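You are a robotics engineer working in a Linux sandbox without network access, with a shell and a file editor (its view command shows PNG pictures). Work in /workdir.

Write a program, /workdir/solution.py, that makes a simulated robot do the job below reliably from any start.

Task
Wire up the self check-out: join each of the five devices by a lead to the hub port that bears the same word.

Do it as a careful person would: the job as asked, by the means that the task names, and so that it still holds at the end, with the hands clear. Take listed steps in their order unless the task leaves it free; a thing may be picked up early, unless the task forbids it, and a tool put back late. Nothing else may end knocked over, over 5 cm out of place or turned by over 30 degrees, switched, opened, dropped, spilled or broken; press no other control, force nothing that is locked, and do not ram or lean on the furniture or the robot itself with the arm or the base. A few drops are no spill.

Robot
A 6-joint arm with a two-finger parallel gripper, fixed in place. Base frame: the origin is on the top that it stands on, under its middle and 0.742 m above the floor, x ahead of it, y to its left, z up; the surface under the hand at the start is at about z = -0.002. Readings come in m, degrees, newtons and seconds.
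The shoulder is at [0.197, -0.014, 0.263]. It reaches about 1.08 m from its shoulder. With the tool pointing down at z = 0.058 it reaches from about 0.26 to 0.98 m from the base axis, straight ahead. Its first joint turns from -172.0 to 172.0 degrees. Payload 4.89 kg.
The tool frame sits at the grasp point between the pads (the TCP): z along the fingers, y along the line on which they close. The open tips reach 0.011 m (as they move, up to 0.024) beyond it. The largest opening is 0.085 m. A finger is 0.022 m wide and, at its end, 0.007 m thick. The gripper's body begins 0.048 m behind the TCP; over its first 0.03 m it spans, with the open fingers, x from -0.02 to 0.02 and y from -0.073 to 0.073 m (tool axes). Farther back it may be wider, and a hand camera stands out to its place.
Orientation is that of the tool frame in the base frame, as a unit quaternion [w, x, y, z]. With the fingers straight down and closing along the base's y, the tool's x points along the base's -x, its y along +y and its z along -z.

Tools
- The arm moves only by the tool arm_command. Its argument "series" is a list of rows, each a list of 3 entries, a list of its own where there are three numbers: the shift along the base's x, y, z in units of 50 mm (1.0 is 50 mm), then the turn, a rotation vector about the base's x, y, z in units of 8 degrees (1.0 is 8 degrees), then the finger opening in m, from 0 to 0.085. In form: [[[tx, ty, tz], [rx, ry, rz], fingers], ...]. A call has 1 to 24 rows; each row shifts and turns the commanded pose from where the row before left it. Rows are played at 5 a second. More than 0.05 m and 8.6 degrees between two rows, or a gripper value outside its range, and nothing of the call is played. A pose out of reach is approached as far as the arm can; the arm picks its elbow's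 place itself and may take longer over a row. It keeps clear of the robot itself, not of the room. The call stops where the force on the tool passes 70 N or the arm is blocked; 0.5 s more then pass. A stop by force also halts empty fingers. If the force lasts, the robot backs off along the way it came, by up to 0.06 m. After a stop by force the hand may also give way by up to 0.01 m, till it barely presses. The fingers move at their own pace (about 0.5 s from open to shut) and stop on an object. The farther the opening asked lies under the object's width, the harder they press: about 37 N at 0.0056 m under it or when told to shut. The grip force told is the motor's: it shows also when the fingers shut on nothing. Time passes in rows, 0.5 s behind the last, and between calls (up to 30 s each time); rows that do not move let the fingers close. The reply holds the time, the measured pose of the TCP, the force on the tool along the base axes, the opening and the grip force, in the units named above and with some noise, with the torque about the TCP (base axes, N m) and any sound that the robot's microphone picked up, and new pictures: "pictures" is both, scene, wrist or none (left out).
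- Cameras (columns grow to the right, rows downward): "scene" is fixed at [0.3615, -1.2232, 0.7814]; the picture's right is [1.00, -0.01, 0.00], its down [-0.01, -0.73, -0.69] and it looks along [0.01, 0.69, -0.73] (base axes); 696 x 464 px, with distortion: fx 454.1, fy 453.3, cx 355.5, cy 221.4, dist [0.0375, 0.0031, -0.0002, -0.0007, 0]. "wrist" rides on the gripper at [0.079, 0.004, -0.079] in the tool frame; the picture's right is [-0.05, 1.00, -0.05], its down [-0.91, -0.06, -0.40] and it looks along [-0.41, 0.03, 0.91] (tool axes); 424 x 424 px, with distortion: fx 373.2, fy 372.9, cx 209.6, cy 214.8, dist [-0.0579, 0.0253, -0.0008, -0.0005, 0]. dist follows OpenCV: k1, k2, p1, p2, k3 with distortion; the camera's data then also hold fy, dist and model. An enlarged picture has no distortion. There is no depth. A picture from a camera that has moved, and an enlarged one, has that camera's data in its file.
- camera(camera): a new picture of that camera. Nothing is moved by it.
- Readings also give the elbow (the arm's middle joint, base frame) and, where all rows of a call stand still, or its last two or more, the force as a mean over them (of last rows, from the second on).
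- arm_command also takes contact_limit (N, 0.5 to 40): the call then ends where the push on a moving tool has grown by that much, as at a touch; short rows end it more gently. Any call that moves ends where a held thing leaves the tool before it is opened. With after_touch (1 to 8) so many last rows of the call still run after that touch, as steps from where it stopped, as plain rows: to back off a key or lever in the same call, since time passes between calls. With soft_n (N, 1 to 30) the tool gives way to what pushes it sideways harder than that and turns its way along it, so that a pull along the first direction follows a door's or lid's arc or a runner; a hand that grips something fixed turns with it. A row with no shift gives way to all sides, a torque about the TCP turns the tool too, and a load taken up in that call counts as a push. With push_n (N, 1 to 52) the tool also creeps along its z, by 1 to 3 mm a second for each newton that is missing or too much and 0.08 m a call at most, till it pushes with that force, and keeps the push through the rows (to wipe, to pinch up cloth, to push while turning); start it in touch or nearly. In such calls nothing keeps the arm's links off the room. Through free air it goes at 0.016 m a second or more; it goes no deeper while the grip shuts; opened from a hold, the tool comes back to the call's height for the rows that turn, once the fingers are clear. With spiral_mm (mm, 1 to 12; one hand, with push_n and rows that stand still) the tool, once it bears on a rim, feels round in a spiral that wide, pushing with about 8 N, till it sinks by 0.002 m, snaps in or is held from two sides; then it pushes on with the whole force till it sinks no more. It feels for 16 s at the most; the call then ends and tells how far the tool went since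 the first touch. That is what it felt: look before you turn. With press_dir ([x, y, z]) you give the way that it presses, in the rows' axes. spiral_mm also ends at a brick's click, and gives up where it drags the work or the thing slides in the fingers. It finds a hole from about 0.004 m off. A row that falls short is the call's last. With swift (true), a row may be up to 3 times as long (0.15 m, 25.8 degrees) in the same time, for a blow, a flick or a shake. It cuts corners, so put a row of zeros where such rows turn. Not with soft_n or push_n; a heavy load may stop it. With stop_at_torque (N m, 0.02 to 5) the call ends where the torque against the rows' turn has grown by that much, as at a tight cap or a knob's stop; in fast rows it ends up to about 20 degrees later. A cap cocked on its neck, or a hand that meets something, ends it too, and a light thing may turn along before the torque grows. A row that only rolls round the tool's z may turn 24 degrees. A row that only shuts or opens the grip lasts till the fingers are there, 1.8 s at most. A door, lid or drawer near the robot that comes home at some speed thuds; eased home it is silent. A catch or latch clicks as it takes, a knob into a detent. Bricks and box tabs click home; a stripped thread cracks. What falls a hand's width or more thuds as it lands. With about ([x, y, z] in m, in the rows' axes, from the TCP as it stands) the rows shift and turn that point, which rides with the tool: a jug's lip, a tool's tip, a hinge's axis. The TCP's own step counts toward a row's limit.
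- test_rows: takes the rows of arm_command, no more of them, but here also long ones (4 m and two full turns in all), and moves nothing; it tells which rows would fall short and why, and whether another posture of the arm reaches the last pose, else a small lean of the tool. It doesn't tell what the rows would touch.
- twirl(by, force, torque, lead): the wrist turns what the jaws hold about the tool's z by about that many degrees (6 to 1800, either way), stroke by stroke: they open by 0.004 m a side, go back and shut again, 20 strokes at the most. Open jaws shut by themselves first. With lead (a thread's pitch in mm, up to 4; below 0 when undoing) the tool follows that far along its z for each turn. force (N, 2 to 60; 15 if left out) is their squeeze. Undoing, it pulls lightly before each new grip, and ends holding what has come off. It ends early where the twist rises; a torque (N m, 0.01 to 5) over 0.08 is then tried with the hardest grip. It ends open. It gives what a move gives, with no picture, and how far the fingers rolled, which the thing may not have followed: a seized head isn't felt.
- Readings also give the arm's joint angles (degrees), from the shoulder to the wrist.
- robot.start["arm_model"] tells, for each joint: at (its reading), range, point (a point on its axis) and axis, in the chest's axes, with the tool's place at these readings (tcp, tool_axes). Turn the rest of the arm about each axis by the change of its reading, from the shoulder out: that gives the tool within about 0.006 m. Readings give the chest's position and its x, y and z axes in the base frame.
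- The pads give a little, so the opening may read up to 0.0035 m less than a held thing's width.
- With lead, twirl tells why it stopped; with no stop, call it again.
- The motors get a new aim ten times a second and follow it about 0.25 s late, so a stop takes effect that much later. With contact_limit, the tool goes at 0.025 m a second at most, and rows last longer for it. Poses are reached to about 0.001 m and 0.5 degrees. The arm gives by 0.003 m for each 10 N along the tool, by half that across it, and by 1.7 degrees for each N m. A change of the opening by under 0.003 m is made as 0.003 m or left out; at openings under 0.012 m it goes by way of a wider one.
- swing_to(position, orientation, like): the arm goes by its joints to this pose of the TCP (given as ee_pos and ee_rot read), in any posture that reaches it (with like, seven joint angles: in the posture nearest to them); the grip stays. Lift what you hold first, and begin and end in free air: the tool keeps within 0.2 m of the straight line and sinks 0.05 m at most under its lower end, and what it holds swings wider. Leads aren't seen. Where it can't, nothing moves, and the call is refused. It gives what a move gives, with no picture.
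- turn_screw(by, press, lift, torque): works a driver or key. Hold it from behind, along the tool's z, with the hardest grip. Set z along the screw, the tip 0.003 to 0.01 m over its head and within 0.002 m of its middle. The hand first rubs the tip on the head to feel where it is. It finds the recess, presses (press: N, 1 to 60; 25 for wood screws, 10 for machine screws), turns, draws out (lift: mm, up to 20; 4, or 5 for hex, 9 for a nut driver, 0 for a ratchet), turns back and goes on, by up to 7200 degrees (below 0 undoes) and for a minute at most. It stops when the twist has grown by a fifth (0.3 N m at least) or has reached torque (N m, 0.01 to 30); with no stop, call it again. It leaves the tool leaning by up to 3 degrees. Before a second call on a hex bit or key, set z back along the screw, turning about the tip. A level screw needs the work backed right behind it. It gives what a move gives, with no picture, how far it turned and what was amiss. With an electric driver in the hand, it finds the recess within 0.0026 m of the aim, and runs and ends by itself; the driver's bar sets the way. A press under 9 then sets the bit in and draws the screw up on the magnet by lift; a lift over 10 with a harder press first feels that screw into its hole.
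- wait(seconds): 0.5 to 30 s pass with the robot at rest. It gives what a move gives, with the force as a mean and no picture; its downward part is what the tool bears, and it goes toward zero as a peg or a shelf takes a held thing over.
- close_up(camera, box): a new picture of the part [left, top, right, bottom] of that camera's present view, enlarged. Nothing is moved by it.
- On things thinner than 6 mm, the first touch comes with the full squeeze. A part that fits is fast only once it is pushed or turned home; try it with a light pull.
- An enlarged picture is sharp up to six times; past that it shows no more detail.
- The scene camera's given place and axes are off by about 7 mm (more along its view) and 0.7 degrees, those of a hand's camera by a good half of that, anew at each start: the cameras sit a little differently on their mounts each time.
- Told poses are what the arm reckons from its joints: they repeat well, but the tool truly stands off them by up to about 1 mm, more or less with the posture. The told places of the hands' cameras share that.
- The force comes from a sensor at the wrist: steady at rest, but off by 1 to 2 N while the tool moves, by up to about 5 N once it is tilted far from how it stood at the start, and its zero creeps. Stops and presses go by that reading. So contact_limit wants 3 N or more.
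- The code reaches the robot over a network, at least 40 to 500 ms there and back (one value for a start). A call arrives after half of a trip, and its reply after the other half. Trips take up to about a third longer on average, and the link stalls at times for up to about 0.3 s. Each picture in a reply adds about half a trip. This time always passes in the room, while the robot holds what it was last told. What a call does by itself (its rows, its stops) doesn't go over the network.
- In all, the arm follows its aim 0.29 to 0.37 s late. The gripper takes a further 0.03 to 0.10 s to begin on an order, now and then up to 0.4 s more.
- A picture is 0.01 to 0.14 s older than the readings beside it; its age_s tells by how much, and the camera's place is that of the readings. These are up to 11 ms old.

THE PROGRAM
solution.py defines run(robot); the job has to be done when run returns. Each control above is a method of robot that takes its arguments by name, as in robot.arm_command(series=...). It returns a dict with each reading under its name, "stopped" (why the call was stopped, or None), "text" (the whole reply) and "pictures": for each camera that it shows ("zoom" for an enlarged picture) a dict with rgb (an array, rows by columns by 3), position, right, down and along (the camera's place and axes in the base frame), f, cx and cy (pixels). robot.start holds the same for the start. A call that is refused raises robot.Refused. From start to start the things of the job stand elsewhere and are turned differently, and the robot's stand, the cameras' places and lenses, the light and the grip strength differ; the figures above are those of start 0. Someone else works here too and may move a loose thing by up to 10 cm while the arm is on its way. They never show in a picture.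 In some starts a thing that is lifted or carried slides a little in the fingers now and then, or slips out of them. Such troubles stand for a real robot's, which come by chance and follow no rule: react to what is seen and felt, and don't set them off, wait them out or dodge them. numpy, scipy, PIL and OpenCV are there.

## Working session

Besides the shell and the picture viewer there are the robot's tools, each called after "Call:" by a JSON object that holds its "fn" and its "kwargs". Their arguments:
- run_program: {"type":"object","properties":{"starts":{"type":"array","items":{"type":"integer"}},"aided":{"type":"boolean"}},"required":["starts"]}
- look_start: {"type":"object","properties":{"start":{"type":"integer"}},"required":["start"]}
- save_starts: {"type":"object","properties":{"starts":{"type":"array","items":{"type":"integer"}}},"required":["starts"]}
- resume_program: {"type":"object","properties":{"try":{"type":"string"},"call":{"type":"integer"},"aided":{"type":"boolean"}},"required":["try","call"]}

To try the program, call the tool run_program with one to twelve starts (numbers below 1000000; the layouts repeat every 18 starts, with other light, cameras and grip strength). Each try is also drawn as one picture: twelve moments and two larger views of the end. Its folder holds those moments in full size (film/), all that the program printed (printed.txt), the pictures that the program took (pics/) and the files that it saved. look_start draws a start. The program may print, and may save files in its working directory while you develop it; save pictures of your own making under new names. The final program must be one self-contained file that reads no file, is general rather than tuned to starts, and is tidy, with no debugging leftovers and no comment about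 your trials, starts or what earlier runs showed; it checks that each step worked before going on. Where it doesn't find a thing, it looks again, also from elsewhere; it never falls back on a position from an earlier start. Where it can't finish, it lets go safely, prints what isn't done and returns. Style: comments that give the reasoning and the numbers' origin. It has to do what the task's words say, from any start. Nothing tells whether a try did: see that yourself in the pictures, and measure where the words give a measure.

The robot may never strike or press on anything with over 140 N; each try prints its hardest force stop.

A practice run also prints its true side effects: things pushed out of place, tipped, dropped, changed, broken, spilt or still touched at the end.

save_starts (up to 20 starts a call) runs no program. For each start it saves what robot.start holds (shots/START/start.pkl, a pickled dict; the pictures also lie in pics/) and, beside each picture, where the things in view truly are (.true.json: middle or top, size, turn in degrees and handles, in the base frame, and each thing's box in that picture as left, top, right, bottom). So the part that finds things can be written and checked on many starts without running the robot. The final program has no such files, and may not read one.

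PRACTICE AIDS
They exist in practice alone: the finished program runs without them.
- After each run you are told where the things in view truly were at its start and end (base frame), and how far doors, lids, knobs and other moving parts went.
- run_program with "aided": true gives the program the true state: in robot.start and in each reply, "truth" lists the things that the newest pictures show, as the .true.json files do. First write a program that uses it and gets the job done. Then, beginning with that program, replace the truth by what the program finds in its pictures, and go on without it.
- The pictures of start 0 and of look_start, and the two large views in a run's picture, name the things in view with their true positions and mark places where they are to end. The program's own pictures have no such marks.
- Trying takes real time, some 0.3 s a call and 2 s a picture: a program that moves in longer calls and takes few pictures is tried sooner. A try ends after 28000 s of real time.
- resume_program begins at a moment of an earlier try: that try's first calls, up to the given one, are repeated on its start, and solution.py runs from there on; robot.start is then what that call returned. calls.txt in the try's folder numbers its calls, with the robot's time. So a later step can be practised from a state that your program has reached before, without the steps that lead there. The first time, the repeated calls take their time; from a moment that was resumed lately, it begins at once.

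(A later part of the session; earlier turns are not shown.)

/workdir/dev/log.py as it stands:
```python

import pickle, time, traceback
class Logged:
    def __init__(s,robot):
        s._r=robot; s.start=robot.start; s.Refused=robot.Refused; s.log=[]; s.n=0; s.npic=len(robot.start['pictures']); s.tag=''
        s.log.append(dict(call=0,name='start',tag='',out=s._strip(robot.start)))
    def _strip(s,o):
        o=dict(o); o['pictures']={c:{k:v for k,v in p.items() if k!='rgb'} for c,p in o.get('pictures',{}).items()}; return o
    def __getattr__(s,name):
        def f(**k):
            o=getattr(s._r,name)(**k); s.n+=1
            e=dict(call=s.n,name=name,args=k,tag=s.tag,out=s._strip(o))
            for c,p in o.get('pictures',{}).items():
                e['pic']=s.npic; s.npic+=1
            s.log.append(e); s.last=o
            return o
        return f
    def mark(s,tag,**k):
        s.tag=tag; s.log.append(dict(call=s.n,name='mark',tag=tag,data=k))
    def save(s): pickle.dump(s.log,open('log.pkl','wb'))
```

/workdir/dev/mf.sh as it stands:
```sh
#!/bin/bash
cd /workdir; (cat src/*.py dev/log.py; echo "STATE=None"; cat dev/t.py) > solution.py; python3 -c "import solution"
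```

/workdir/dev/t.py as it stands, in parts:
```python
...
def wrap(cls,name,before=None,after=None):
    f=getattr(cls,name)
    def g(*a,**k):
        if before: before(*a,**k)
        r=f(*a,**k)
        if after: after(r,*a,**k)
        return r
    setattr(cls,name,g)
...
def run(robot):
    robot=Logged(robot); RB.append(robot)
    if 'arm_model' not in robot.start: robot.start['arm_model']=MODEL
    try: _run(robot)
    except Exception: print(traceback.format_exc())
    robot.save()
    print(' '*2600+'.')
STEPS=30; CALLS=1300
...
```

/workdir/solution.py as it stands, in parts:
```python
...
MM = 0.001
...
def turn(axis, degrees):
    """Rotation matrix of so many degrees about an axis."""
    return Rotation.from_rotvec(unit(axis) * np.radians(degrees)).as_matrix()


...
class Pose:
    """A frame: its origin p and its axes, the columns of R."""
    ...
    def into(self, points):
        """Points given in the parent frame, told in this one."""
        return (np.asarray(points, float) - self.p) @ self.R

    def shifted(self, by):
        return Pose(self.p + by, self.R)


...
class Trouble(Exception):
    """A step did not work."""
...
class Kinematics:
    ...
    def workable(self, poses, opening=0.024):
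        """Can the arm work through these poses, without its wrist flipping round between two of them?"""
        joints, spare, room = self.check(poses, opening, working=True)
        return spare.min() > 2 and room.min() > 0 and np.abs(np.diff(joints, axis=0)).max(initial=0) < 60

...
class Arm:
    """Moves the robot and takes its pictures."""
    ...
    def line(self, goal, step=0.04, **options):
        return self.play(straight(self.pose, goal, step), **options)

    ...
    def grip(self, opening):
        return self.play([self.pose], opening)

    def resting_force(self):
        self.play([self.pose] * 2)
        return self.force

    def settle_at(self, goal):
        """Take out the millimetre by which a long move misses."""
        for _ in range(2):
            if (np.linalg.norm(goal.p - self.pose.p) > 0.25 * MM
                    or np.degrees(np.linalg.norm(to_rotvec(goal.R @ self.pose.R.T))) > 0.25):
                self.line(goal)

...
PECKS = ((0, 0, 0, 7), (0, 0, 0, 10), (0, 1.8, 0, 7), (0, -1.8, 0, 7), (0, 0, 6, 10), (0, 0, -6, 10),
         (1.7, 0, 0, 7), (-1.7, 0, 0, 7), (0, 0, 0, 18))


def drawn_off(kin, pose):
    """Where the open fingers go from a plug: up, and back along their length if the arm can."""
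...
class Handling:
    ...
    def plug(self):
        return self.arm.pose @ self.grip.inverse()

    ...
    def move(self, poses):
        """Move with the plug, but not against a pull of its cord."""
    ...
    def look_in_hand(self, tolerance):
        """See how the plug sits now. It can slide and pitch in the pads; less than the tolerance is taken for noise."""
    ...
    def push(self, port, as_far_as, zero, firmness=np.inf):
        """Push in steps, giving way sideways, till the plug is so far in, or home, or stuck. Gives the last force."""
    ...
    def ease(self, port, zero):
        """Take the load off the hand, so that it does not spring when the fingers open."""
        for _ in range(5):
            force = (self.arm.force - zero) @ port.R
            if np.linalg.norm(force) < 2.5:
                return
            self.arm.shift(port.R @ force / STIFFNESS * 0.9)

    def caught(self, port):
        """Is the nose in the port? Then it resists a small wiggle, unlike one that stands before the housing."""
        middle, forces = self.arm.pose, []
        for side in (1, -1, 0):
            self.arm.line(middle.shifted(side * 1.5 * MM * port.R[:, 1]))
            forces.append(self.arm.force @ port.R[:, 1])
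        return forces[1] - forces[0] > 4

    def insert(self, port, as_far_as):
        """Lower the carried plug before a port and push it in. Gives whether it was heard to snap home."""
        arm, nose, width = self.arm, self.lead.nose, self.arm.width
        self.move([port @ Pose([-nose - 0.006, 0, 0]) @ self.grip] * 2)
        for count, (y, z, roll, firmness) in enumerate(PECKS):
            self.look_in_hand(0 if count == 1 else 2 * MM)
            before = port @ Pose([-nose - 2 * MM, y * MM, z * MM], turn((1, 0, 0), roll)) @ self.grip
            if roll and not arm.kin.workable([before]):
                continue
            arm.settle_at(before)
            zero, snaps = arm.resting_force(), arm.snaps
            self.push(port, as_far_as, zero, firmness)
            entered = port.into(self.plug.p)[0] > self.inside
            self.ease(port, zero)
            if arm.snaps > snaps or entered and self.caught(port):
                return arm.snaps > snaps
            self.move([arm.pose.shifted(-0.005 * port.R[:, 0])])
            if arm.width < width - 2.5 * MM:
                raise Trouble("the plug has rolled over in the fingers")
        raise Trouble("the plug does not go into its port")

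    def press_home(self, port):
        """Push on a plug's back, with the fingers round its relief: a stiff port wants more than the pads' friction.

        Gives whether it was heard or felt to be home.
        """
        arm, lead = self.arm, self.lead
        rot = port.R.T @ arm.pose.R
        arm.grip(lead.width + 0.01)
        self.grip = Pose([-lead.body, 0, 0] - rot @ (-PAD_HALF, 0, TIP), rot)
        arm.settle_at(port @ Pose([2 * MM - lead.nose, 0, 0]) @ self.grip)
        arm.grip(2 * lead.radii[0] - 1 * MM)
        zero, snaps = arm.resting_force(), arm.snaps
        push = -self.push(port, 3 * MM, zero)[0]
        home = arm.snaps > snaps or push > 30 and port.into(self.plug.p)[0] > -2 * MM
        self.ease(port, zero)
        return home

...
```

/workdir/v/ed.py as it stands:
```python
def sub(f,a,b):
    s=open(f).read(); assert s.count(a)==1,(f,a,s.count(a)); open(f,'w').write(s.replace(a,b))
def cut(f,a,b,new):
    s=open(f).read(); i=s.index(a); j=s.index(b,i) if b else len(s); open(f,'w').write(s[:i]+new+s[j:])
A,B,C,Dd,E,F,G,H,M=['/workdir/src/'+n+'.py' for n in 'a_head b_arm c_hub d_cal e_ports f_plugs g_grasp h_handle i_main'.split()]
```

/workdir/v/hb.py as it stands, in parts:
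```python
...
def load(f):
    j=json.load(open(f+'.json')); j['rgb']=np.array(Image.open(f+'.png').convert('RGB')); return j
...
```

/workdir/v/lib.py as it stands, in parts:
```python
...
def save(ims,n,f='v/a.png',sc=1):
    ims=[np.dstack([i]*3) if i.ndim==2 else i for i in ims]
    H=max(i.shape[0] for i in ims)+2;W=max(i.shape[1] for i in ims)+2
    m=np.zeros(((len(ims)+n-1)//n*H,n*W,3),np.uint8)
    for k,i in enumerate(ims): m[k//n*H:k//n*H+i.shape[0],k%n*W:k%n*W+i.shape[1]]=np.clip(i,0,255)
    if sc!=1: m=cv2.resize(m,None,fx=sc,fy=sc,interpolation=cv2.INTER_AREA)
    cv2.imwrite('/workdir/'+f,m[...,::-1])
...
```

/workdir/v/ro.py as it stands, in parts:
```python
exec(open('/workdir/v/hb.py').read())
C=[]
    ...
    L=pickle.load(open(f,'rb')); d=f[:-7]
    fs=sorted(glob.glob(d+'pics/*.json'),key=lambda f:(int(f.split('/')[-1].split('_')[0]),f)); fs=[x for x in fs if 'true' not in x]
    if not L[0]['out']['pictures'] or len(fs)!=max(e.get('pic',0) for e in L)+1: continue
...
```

```bash
cd /workdir && cat > /tmp/e7.py <<'EOF'
exec(open('v/ed.py').read())
sub(H,'''         (1.7, 0, 0, 7), (-1.7, 0, 0, 7), (0, 0, 0, 18))
''','''         (1.7, 0, 0, 7), (-1.7, 0, 0, 7), (0, 0, 0, 18))
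# Held across its edges, a plug may have rolled much farther, mostly toward lying flat between the pads.
CORNER_PECKS = PECKS[:2] + ((0, 0, 9, 10), (0, 0, 18, 10), (0, 0, -9, 10)) + PECKS[2:]
''')
cut(H,'    def caught(self, port):','    def press_home(','''    def insert(self, port, as_far_as):
        """Lower the carried plug before a port and push it in. Gives whether it was heard to snap home.

        Without that snap a plug may just have slid in the fingers. One that is deep in its port resists a light pull.
        """
        arm, nose, width, slant = self.arm, self.lead.nose, self.arm.width, self.grip.R[2, 1]
        self.move([port @ Pose([-nose - 0.006, 0, 0]) @ self.grip] * 2)
        for count, (y, z, roll, firmness) in enumerate(PECKS if abs(slant) < 0.3 else CORNER_PECKS):
            self.look_in_hand(0 if count == 1 else 2 * MM)
            before = port @ Pose([-nose - 2 * MM, y * MM, z * MM], turn((1, 0, 0), roll if slant < 0 else -roll))
            if roll and not arm.kin.workable([before @ self.grip]):
                continue
            arm.settle_at(before @ self.grip)
            zero, snaps = arm.resting_force(), arm.snaps
            self.push(port, as_far_as, zero, firmness)
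            entered = port.into(self.plug.p)[0] > self.inside
            self.ease(port, zero)
            if arm.snaps > snaps or entered and as_far_as < 0:
                return arm.snaps > snaps
            backed_off = arm.pose.shifted(-0.005 * port.R[:, 0])
            if entered and arm.line(backed_off, 0.001, contact_limit=4)["stopped"]:
                self.ease(port, zero)
                return False
            self.move([backed_off])
            if arm.width < width - 2.5 * MM:
                raise Trouble("the plug has rolled over in the fingers")
        raise Trouble("the plug does not go into its port")

''')
EOF
python3 /tmp/e7.py; awk 'length>120{print FILENAME": "FNR": "$0}' src/*.py; sed -i "/caught/d" dev/t.py; cat dev/mr.sh; dev/mr.sh 027_start114 124; tail -5 solution.py | cut -c1-200; grep -n "^STATE\|^MODEL" solution.py | cut -c1-80; python3 - <<'EOF'
import pickle
for r in ('027_start114','027_start44'):
    print([e['call'] for e in pickle.load(open('/workdir/runs/%s/log.pkl'%r,'rb')) if e['name']=='mark' and e['tag']=='state'])
EOF
```

```text
#!/bin/bash
cd /workdir; (cat src/*.py dev/log.py dev/model.py; python3 dev/state.py $1 $2; cat dev/t.py) > solution.py; python3 -c "import solution"
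def _a(r,arm,g): print('hub',r,RB[0].n,(arm.kin.row.p*1000).round(),round(heading_of(arm.kin.row.R[:,0]),1))
_ch=confirm_hub
def confirm_hub(arm,g):
    r=_ch(arm,g); _ah(r,arm,g); return r
_ah=_a
1816:MODEL = {'at': [-95.91, 2.31, 0.0, 99.39, 101.64, 89.99, -95.9], 'range': [
1817:STATE = {'cp': [0.0020536228080933324, 0.004194197796376323, 0.003207100370
[99, 300, 465]
[97, 134, 149, 376, 396, 415]state at call 99
```

```bash
cd /workdir && sed -i "s/print(' '\*2600+'.')/print('\\\\n'*2600+'.')/" dev/t.py && grep -n 2600 dev/t.py; dev/mf.sh; cat >> solution.py <<'EOF'

def _b(w,*a):
    if all(e.seated for e in w.ends if e.regrip):
        # deaf from here on: exercises the light pull and press_home
        if not CUR.get('deaf'):
            CUR['deaf']=1; n=Arm.note; Arm.note=lambda s,r:(n(s,dict(r,text='')),r)[1]
        if sum(e.seated for e in w.ends)>=3: raise RuntimeError('CUT')
wrap(Wiring,'step',_b)
EOF
python3 -c "import solution"
```

```text
73:    print('\n'*2600+'.')
```

Call:
{"fn": "run_program", "kwargs": {"starts": [114,44,24,111], "aided": true}}

```text
start 114: the program ran to its end; ended at 570 s after 334 calls; force stops 0; side effects: none; picture: runs/028_start114/film.png
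truly, at the start (base frame, m): grey lead middle [0.703, -0.462, 0.001]; grey plug middle [0.622, -0.421, 0.004], turned 99.0 degrees; grey plug middle [0.654, -0.521, 0.004], turned 91.0 degrees; black lead middle [0.683, -0.349, 0.002]; black plug middle [0.481, -0.397, 0.004], turned 145.0 degrees; black plug middle [0.812, -0.506, 0.004], turned 177.0 degrees; yellow lead middle [0.347, -0.294, 0.002]; yellow plug middle [0.536, -0.469, 0.005], turned 167.0 degrees; yellow plug middle [0.115, -0.369, 0.005], turned 166.0 degrees; blue lead middle [0.337, -0.297, 0.004]; blue plug middle [0.405, -0.411, 0.005], turned 145.0 degrees; blue plug middle [0.19, -0.373, 0.005], turned 158.0 degrees; red lead middle [0.264, -0.365, 0.001]; red plug middle [0.303, -0.436, 0.004], turned 174.0 degrees; red plug middle [0.208, -0.409, 0.004], turned 173.0 degrees
truly, at the end (base frame, m): grey lead middle [0.649, -0.469, 0.016]; grey plug middle [0.565, -0.415, 0.004], turned 94.0 degrees; grey plug middle [0.649, -0.581, 0.038], turned 165.0 degrees; black lead middle [0.68, -0.349, 0.002]; black plug middle [0.48, -0.396, 0.004], turned 150.0 degrees; black plug middle [0.812, -0.506, 0.004], turned 177.0 degrees; yellow lead middle [0.314, -0.334, 0.007]; yellow plug middle [0.536, -0.468, 0.005], turned 176.0 degrees; yellow plug middle [0.033, -0.424, 0.038], turned 165.0 degrees; blue lead middle [0.321, -0.353, 0.009]; blue plug middle [0.395, -0.518, 0.038], turned 166.0 degrees; blue plug middle [0.189, -0.377, 0.005], turned 164.0 degrees; red lead middle [0.264, -0.365, 0.001]; red plug middle [0.303, -0.436, 0.004], turned 174.0 degrees; red plug middle [0.208, -0.409, 0.004], turned 173.0 degrees














































































































































































































































































































































































































































































































































































































































































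



















































































































































































































































































































































































































































































































































































































































































































































































































































































































































































































































































































































































































































































































































































































































































































































































































































































































































































































































































































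.

start 44: the program ran to its end; ended at 600 s after 364 calls; force stops 0; side effects: none; picture: runs/028_start44/film.png
truly, at the start (base frame, m): grey lead middle [0.265, -0.335, -0.003]; grey plug middle [0.35, -0.366, 0.0], turned -99.0 degrees; grey plug middle [0.314, -0.285, 0.0], turned -86.0 degrees; black lead middle [0.231, -0.289, -0.003]; black plug middle [0.352, -0.433, 0.0], turned -86.0 degrees; black plug middle [0.329, -0.129, 0.0], turned -86.0 degrees; yellow lead middle [0.291, -0.736, -0.002]; yellow plug middle [0.383, -0.576, 0.001], turned -94.0 degrees; yellow plug middle [0.488, -0.932, 0.0], turned -99.0 degrees; blue lead middle [0.252, -0.686, -0.001]; blue plug middle [0.365, -0.548, 0.0], turned -81.0 degrees; blue plug middle [0.332, -0.792, 0.001], turned -68.0 degrees; red lead middle [0.373, -0.71, -0.003]; red plug middle [0.403, -0.635, 0.0], turned -57.0 degrees; red plug middle [0.443, -0.724, 0.0], turned -56.0 degrees
truly, at the end (base frame, m): grey lead middle [0.378, -0.325, 0.011]; grey plug middle [0.422, -0.411, 0.0], turned -141.0 degrees; grey plug middle [0.453, -0.276, 0.033], turned -86.0 degrees; black lead middle [0.231, -0.289, -0.003]; black plug middle [0.352, -0.433, 0.0], turned -86.0 degrees; black plug middle [0.329, -0.129, 0.0], turned -86.0 degrees; yellow lead middle [0.303, -0.727, 0.003]; yellow plug middle [0.382, -0.573, 0.0], turned -103.0 degrees; yellow plug middle [0.5, -0.909, 0.033], turned -86.0 degrees; blue lead middle [0.249, -0.661, -0.003]; blue plug middle [0.364, -0.549, 0.0], turned -100.0 degrees; blue plug middle [0.295, -0.854, 0.0], turned -135.0 degrees; red lead middle [0.409, -0.651, 0.015]; red plug middle [0.445, -0.585, 0.001], turned -71.0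 degrees; red plug middle [0.484, -0.688, 0.033], turned -86.0 degrees

























































































































































































































































































































































































































































































































































































































































































































































































































































































































































































































































































































































































































































































































































































































































































































































































































































































































































































































































































































































































































































































































































































































































































































































































































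








































































































































































.

start 24: the program ran to its end; ended at 466 s after 333 calls; force stops 0; side effects: none; picture: runs/028_start24/film.png
truly, at the start (base frame, m): grey lead middle [0.703, -0.462, 0.001]; grey plug middle [0.622, -0.421, 0.004], turned 99.0 degrees; grey plug middle [0.654, -0.521, 0.004], turned 91.0 degrees; black lead middle [0.683, -0.349, 0.002]; black plug middle [0.481, -0.397, 0.004], turned 145.0 degrees; black plug middle [0.812, -0.506, 0.004], turned 177.0 degrees; yellow lead middle [0.347, -0.294, 0.002]; yellow plug middle [0.536, -0.469, 0.005], turned 167.0 degrees; yellow plug middle [0.115, -0.369, 0.005], turned 166.0 degrees; blue lead middle [0.337, -0.297, 0.004]; blue plug middle [0.405, -0.411, 0.005], turned 145.0 degrees; blue plug middle [0.19, -0.373, 0.005], turned 158.0 degrees; red lead middle [0.264, -0.365, 0.001]; red plug middle [0.303, -0.436, 0.004], turned 174.0 degrees; red plug middle [0.208, -0.409, 0.004], turned 173.0 degrees
truly, at the end (base frame, m): grey lead middle [0.648, -0.469, 0.016]; grey plug middle [0.564, -0.416, 0.004], turned 94.0 degrees; grey plug middle [0.648, -0.581, 0.038], turned 166.0 degrees; black lead middle [0.679, -0.349, 0.002]; black plug middle [0.48, -0.396, 0.004], turned 150.0 degrees; black plug middle [0.812, -0.506, 0.004], turned 177.0 degrees; yellow lead middle [0.317, -0.331, 0.007]; yellow plug middle [0.535, -0.468, 0.005], turned 177.0 degrees; blue lead middle [0.323, -0.354, 0.009]; blue plug middle [0.395, -0.518, 0.038], turned 165.0 degrees; blue plug middle [0.188, -0.379,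 0.005], turned 163.0 degrees; red lead middle [0.264, -0.365, 0.001]; red plug middle [0.303, -0.436, 0.004], turned 174.0 degrees; red plug middle [0.208, -0.409, 0.004], turned 173.0 degrees






























































































































































































































































































































































































































































































































































































































































































































































































































































































































































































































































































































































































































































































































































































































































































































































































































































































































































































































































































































































































































































































































































































































































































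



































































































































































































































































































.

start 111: the program ran to its end; ended at 1809 s after 963 calls; force stops 0; side effects: none; picture: runs/028_start111/film.png
truly, at the start (base frame, m): grey lead middle [0.706, -0.464, -0.006]; grey plug middle [0.629, -0.464, -0.003], turned 121.0 degrees; grey plug middle [0.66, -0.518, -0.003], turned 99.0 degrees; black lead middle [0.715, -0.395, -0.006]; black plug middle [0.549, -0.464, -0.003], turned 150.0 degrees; black plug middle [0.807, -0.545, -0.003], turned 158.0 degrees; yellow lead middle [0.312, -0.27, -0.006]; yellow plug middle [0.495, -0.438, -0.002], turned 160.0 degrees; yellow plug middle [0.097, -0.332, -0.002], turned -172.0 degrees; blue lead middle [0.34, -0.263, -0.004]; blue plug middle [0.452, -0.37, -0.002], turned -172.0 degrees; blue plug middle [0.209, -0.363, -0.002], turned 169.0 degrees; red lead middle [0.316, -0.324, -0.006]; red plug middle [0.364, -0.386, -0.003], turned -179.0 degrees; red plug middle [0.276, -0.382, -0.003], turned -170.0 degrees
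truly, at the end (base frame, m): grey lead middle [0.619, -0.502, 0.026]; grey plug middle [0.548, -0.552, 0.032], turned 167.0 degrees; grey plug middle [0.664, -0.579, 0.032], turned 167.0 degrees; black lead middle [0.719, -0.413, 0.0]; black plug middle [0.556, -0.407, -0.003], turned 149.0 degrees; black plug middle [0.8, -0.611, 0.031], turned 167.0 degrees; yellow lead middle [0.373, -0.412, 0.005]; yellow plug middle [0.5, -0.528, -0.001], turned 159.0 degrees; yellow plug middle [0.345, -0.472, 0.005], turned -117.0 degrees; blue lead middle [0.332, -0.433, 0.023]; blue plug middle [0.539, -0.476, -0.001], turned 96.0 degrees; red lead middle [0.336, -0.452, 0.029]; red plug middle [0.36, -0.511, 0.031], turned 166.0 degrees; red plug middle [0.261, -0.487, 0.032], turned 167.0 degrees
























































































































































































































































































































































































































































































































































































































































































































































































































































































































































































































































































































































































































































































































































































































































































































































































































































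









































































































































































































































































































































































































































































































































































































































































































































































































































































































































.
```

```bash
cd /workdir && for d in runs/028_*; do echo $d; grep -E '^(==|  hand|  push|  caught|the|found|  PRESS|[A-Za-z]*Error)' $d/printed.txt | grep -v CUT | sed -E 's/^  hand.*( q .* w [0-9.]*).*/\1/; s/ o[0-9]+ post.*\]//' | head -30 | cut -c1-150; done
```

```text
runs/028_start111
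== [142] 9 yellow (-5, 0, 0, 0)
== [158] 9 yellow (10, 0) FIX
 q 0.80 w 15.3
  push  -11.6:2 -11.1:4 -9.8:6 -8.4:4 -7.4:7 -6.7:9 -6.2:12 -4.9:15 | yz [0.1 0.6]
the yellow lead at its device: the plug sits askew in the fingers
== [205] 9 yellow (0, -6, -15, 180)
== [234] 8 blue (0, 0)
== [251] 8 blue (25, 0) 
 q 0.23 w 15.3
  push  -10.8:2 -9.9:4 -8.8:4 -8.5:6 -6.9:6 -6.4:9 -6.3:13 -5.7:15 -5.2:18 -5.1:24 -5.0:24 -4.8:28(-2,3) -4.6:33 -4.5:36 -4.3:40 -1.4:36 1.9:31(1,-4)*
== [295] 2 grey (25, 0) 
 q 0.78 w 17.1
  push  -8.7:3(-1,3) -7.9:5 -7.5:7 -6.7:10 -5.8:13 -5.7:15 -4.7:16 -1.8:11* -0.4:13 | yz [0.5 0.6]
== [331] 1 grey (25, 0) 
 q 0.80 w 17.1
  push  -9.6:1 -8.4:1 -7.3:4 -6.5:6 -5.9:7 -4.9:9 -3.9:8 -2.2:9 -0.5:7* -0.2:12 | yz [0.5 0.3]
== [364] 6 red (25, 0) 
 q 0.00 w 11.7
  push  -13.5:2 -12.3:2 -10.3:2 -9.8:4 -7.6:4 -7.1:5 -6.2:7 -5.3:9 -4.5:12 -2.7:12 -1.9:12* -0.6:13 | yz [0.6 0.5]
== [400] 0 black (25, 0) 
 q 0.21 w 17.1
  push  -8.3:2 -7.3:4 -6.5:5 -6.2:7 -6.1:10 -4.9:10 -3.7:13 -1.6:10 -0.9:13* -0.8:16 | yz [0.9 0.5]
== [438] 7 red (25, 0) 
the red lead at its device: a finger came down on something
== [452] 7 red (10, 0) 
the red lead at its device: a finger came down on something
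== [465] 7 red (40, 0) 
the red lead at its device: a finger came down on something
== [479] 7 red (25, 0) 
the red lead at its device: a finger came down on something
runs/028_start114
== [125] 9 yellow (15, 0) FIX
 q 0.83 w 14.8
  push  -11.1:2 -10.6:3 -9.4:5 -7.6:5 -6.8:7 -6.6:8 -5.7:13 -4.2:12 | yz [0.2 1.4]
 q 0.91 w 18.7
  push  -10.0:2 -8.9:4 -8.3:5 -6.5:5 -5.6:8 -5.2:10 -4.7:13 -2.9:12 -1.8:13 0.1:13* 0.1:17 | yz [-0.4 -0.3]
== [183] 1 grey (25, 0) 
 q 0.80 w 16.8
  push  -8.0:2 -6.9:4 -6.5:5 -6.1:7 -5.2:9 -4.4:12 -1.7:9 -0.8:10* -0.2:12 -0.3:16 -0.2:19(-3,2) -0.1:23 -0.2:26 -0.2:31 -0.2:33 -0.1:37 0.0:40(-3,2) 
  PRESS HOME
  push  0.2:2 0.4:7 0.6:9 0.7:14(-4,3) 0.7:16 0.7:21 0.7:24 0.9:26 1.0:31(-3,4) 1.2:33(-0,3) 1.3:37 1.3:40 1.4:45(-5,3) 1.3:47 1.3:51 | yz [ 0.5 -0.2]
== [263] 5 blue (25, 0) 
 q 0.91 w 14.8
  push  -10.4:4 -10.0:4 -8.9:6 -7.2:5 -7.1:8 -5.9:11 -5.8:14 -4.5:14 -2.6:13 -2.5:16 -0.5:17* -0.5:20 -0.6:26 -0.5:29 -0.5:35(-4,4) -0.6:37(-1,3) -0.5
  PRESS HOME
  push  0.1:3 0.1:9 0.1:12 0.1:18 0.2:21(0,3) 0.1:27 0.2:30 0.3:35 0.7:38 0.7:41 0.8:47(-2,4) 0.8:49 | yz [ 0.1 -1.3]
runs/028_start24
== [125] 9 yellow (20, 0) FIX
 q 0.88 w 14.8
  push  -10.6:1 -9.6:3 -8.6:4 -6.8:4 -6.3:6 -5.3:10 | yz [-0.1  0.5]
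 q 0.90 w 18.7
  push  -10.7:3 -9.2:3 -7.2:4 -6.7:6 -5.9:9 -5.1:11 -4.5:12 -2.4:10 -0.8:10* -0.4:14 | yz [-0.1 -0. ]
== [185] 1 grey (25, 0) 
 q 0.75 w 16.9
  push  -6.7:2 -6.0:2 -5.6:5 -4.4:8 -3.6:9 -2.3:8 -0.2:9* 0.5:10 0.6:13(-3,3) 0.6:15 0.6:20 0.5:23 0.5:25 0.5:28 0.4:33(-3,3) 0.7:37 0.8:38 1.5:40 2.6
  PRESS HOME
  push  0.3:3 0.5:6 0.6:9 0.6:11 0.7:15 0.7:18(-3,2) 0.7:23(-3,3) 0.7:25 0.7:28 0.8:34(-3,3) 0.7:36 0.7:39 0.8:43 0.8:47 0.8:49 | yz [ 0.7 -0.3]
== [261] 5 blue (25, 0) 
 q 0.93 w 14.8
  push  -8.4:2 -7.8:3 -6.3:3 -5.6:5 -4.4:7 -3.7:9 -1.6:10 -1.1:10 0.1:10* 0.3:16 0.3:18 0.3:22 0.3:28 0.3:32(-1,4) 0.3:36 0.7:40 0.6:44(-3,3) 0.6:49 |
  PRESS HOME
  push  1.1:3 1.2:6 1.3:11 1.5:15 1.5:18 1.5:22 1.5:26(-2,3) 1.5:32(-1,4) 1.5:36 1.6:41 1.6:43 1.6:47 1.6:52 | yz [ 0.1 -1.1]
runs/028_start44
== [124] 9 yellow (40, 0, 0, -15)
== [140] 9 yellow (30, 0, -8, -15)
== [157] 9 yellow (25, 0) FIX
 q 0.94 w 14.7
  push  -10.2:2 -9.4:4 -8.6:5 -6.9:4 -6.0:7 -5.7:8 -5.1:11 | yz [-0.2  0.3]
 q 0.81 w 18.7
  push  -9.1:2 -8.4:5 -5.8:4 -5.6:5 -5.1:8 -4.3:10 -4.0:12 -3.3:15(3,-1) 0.7:11* 0.7:12 | yz [-0.2 -0.2]
== [219] 1 grey (25, 0) 
 q 0.89 w 16.8
  push  -7.9:1 -7.7:3 -6.9:6 -6.0:9 -5.1:11 -3.8:11 -3.8:18 -0.3:11* 0.0:14 0.0:19 0.1:26 0.1:30 0.0:34 0.3:37 1.6:39 3.1:39 | yz [ 0.3 -0.9]
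  PRESS HOME
  push  -0.5:3 -0.3:8 -0.2:12 0.1:16(1,3) 0.2:22 0.3:26 0.6:29 0.6:34(1,4) 0.7:40 0.4:45 0.5:48 0.6:55 | yz [-0.6  0.3]
== [287] 7 red (25, 0) 
 q 0.00 w 11.2
  push  -11.8:1 -10.9:2 -10.0:4 -9.1:6 -7.3:5 -6.8:7 -6.3:10(3,1) -5.9:11 -5.2:14 -3.1:13 -1.3:13* -0.6:16 -0.6:20 -0.6:24 -0.6:28 -0.6:30 -0.6:34 -0.
  PRESS HOME
  push  -1.0:2 -0.7:3 -0.3:7 -0.2:9 -0.1:13 0.0:18 0.2:22 0.2:26 0.3:28 0.4:32(4,4) 0.5:36 0.6:39 0.6:44 0.7:46 0.6:48 | yz [-0.4  0.2]
```

```bash
cd /workdir && grep -E '^(==|  took|  hand|the|found|  P|  gap|[A-Za-z]*Error)' runs/028_start111/printed.txt | sed -E 's/ gf.*moved/ m/; s/  +/ /g' | cut -c1-150 | awk 'NR<=14 || !/took|hand/'
```

```text
== [142] 9 yellow (-5, 0, 0, 0) o4 post 1 at [-115. 32. 21.] -> [-100. 72. 25.]
 took [-0.4 0.4 0. 0. 0.1 0. ] w 15.3/15.4 m [-0.1 0.3 -0. -0.1]
== [158] 9 yellow (10, 0) o4 post 1 at [-99. 70. 26.] FIX
 took [-0.5 -0.4 -0.1 0.2 -0.2 0. ] w 15.3/15.4 m [-0.1 0.8 0. 0.3]
 hand [0. 0.2 0. 0. 0. 0. ] q 0.80 w 15.3 T [ 0.3 0.7 -0.2] y0 t90
the yellow lead at its device: the plug sits askew in the fingers
== [205] 9 yellow (0, -6, -15, 180) o6 post 1 at [ -38. -16. -150.] -> [-100. 104. -25.]
 took [ 0.2 0.3 -1. 0.1 -0.4 0.4] w 12.9/15.4 m [ 0. 0.2 0. -0. ]
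== [234] 8 blue (0, 0) o4 post 1 at [-168. -55. -47.] -> [-100. 5. -25.]
 took [ 0.5 -0.1 -0.7 0. 0. -0.2] w 15.6/15.4 m [-0.1 0.2 -0. -0.2]
== [251] 8 blue (25, 0) o4 post 1 at [-99. 5. -20.] 
 took [ 0.5 0.1 -0.8 0.1 -0. -0.1] w 15.3/15.4 m [-0. 0.4 0. 0. ]
 hand [ 0. 0. -0. 0. 0. 0.] q 0.23 w 15.3 T [-1. 0. 0.2] y-0 t86
== [295] 2 grey (25, 0) o3 post 1 at [-110. 48. -45.] 
== [331] 1 grey (25, 0) o3 post 1 at [-43. -21. 10.] 
== [364] 6 red (25, 0) o3 post 1 at [-123. -23. 18.] 
== [400] 0 black (25, 0) o3 post 1 at [-67. -11. -9.] 
== [438] 7 red (25, 0) o3 post 1 at [-149. -44. -94.] 
the red lead at its device: a finger came down on something
== [452] 7 red (10, 0) o9 post 1 at [-150. -42. -96.] 
the red lead at its device: a finger came down on something
== [465] 7 red (40, 0) o3 post 1 at [-150. -43. -95.] 
the red lead at its device: a finger came down on something
== [479] 7 red (25, 0) o9 post 1 at [-149. -42. -94.] 
the red lead at its device: a finger came down on something
== [492] 7 red (10, 0) o3 post 1 at [-148. -41. -93.] 
the red lead at its device: a finger came down on something
== [505] 7 red (40, 0) o9 post 1 at [-149. -41. -93.] 
the red lead at its device: a finger came down on something
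 gap 9 None T [-14.8 182.2 -31.4] y96 t99
 gap 8 -0.2 T [-0.3 0.9 0.2] y-1 t90
 gap 7 None T [ 0.1 102.4 0.4] y0 t90
 gap 6 -1.0 T [-0.4 0.6 0.3] y0 t90
 gap 5 None T [-137.2 38.3 -33.4] y46 t90
 gap 4 None T [-98.8 23.9 -33.5] y21 t90
 gap 3 None T [-86.8 29.5 -34.5] y-16 t90
 gap 2 0.8 T [-1.1 0.5 0.8] y0 t91
 gap 1 0.1 T [-0.9 0.9 0.4] y0 t90
 gap 0 1.1 T [-1.2 0.5 -0.5] y0 t92
 PULL CORD red 563 [-145.6 -175.7 24. -110.8 -130.5 33. ]
 PULL CORD yellow 584 [ -54.2 -376.1 24. -124.7 -269.8 33. ]
== [617] 7 red (25, 0) o3 post 1 at [-179. -4. -103.] 
 gap 9 None T [ -8. 218.8 -31.4] y87 t99
 gap 8 0.1 T [-0. -0. 0.2] y0 t90
 gap 7 0.2 T [-0.6 0.5 0.4] y-1 t90
 gap 6 -1.2 T [-0.4 0.6 0.3] y0 t91
 gap 5 None T [-107.7 65.8 -33.4] y91 t90
 gap 4 None T [-84.6 54.9 -33.5] y16 t90
 gap 3 None T [-86.8 29.5 -34.5] y-15 t90
 gap 2 0.5 T [-1.1 0.5 0.8] y0 t91
 gap 1 -0.2 T [-0.9 0.9 0.4] y0 t90
 gap 0 1.2 T [-1.2 0.5 -0.5] y0 t92
 PULL CORD yellow 693 [ -53.3 -347.3 24. -88.4 -232. 33. ]
 gap 4 None T [-82.6 55.4 -33.5] y14 t90
 gap 9 None T [ -4.7 248.3 -31.4] y93 t90
 gap 9 None T [ -4.7 248.3 -31.4] y93 t90
 gap 8 -1.3 T [-0. -0. 0.2] y0 t90
 gap 7 -0.1 T [-0.6 0.5 0.4] y-1 t90
 gap 6 -1.0 T [-0.4 0.6 0.3] y0 t91
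 gap 5 None T [-107.6 69.9 -33.4] y66 t90
 gap 4 None T [-82.6 55.4 -33.5] y14 t90
 gap 3 None T [-86.8 29.5 -34.5] y-15 t90
 gap 2 0.6 T [-1.1 0.5 0.8] y0 t91
 gap 1 -0.2 T [-0.9 0.9 0.4] y0 t90
 gap 0 1.2 T [-1.2 0.5 -0.5] y0 t92
 PULL CORD blue 775 [-137.2 -17.9 24. -164.8 -68.8 33. ]
 PULL CORD black 791 [-143. 92.8 24. -201.5 83.6 33. ]
 PULL CORD yellow 807 [-174. 3.7 24. -169.8 -75.3 33. ]
 PULL CORD yellow 827 [ -50.4 -246.1 26.3 -148.6 -251.4 35.3]
== [845] 9 yellow (25, 0) o9 post 1 at [-95. 246. 103.] FIX
the yellow lead at its device: a finger came down on something
== [858] 9 yellow (10, 0) o4 post 1 ss (0, -0.03) at [-89. 246. 111.] FIX
the yellow lead at its device: a finger came down on something
== [871] 9 yellow (5, 0) o9 post 1 ss (0, 0.03) at [-84. 246. 116.] FIX
the yellow lead at its device: something holds the plug back
== [891] 9 yellow (35, 3) o4 post 1 ss (-0.03, 0) at [-56. 335. 65.] FIX
the yellow lead at its device: a finger came down on something
 gap 4 None T [-15.3 44.5 -32.5] y-8 t83
 gap 9 None T [-34.5 300.9 -26.4] y76 t107
RuntimeError: CUT
```

```bash
cd /workdir && export OMP_NUM_THREADS=1 && cat > v/jb.py <<'EOF'
exec(open('/workdir/v/hb.py').read())
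# wide look before each job, and the job's close views
f='runs/%s/log.pkl'%sys.argv[1]; lo,hi=map(int,sys.argv[2:4]); size=int(sys.argv[4]) if len(sys.argv)>4 else 300
L=pickle.load(open(f,'rb')); d=f[:-7]
fs=sorted(glob.glob(d+'pics/*.json'),key=lambda f:(int(f.split('/')[-1].split('_')[0]),f)); fs=[x for x in fs if 'true' not in x]
fs=fs[len(fs)-max(e.get('pic',0) for e in L)-1:]
ims=[]
def add(e,t):
    im=load(fs[e['pic']][:-5])['rgb']; im=cv2.resize((255*(im/255)**0.75).astype(np.uint8),(size,size),interpolation=cv2.INTER_AREA); cv2.putText(im,'%d %s'%(e['call'],t),(2,14),0,0.5,(255,0,255),2); ims.append(im)
for i,e in enumerate(L):
    if e['name']=='camera': wide=e
    if not lo<=e['call']<=hi: continue
    if e['name']=='mark' and e['tag']=='job': add(wide,e['data']['lead']); c=0
    if e['name']=='mark' and e['tag']=='view':
        c+=1
        if c<=3: add(L[i+1],'')
n=1500//size; ims+=[ims[0]*0]*(-len(ims)%n)
Image.fromarray(np.vstack([np.hstack(ims[k:k+n]) for k in range(0,len(ims),n)])).save('v/a.png')
EOF
python3 v/jb.py 028_start111 140 290
```

```text
(no output)
```

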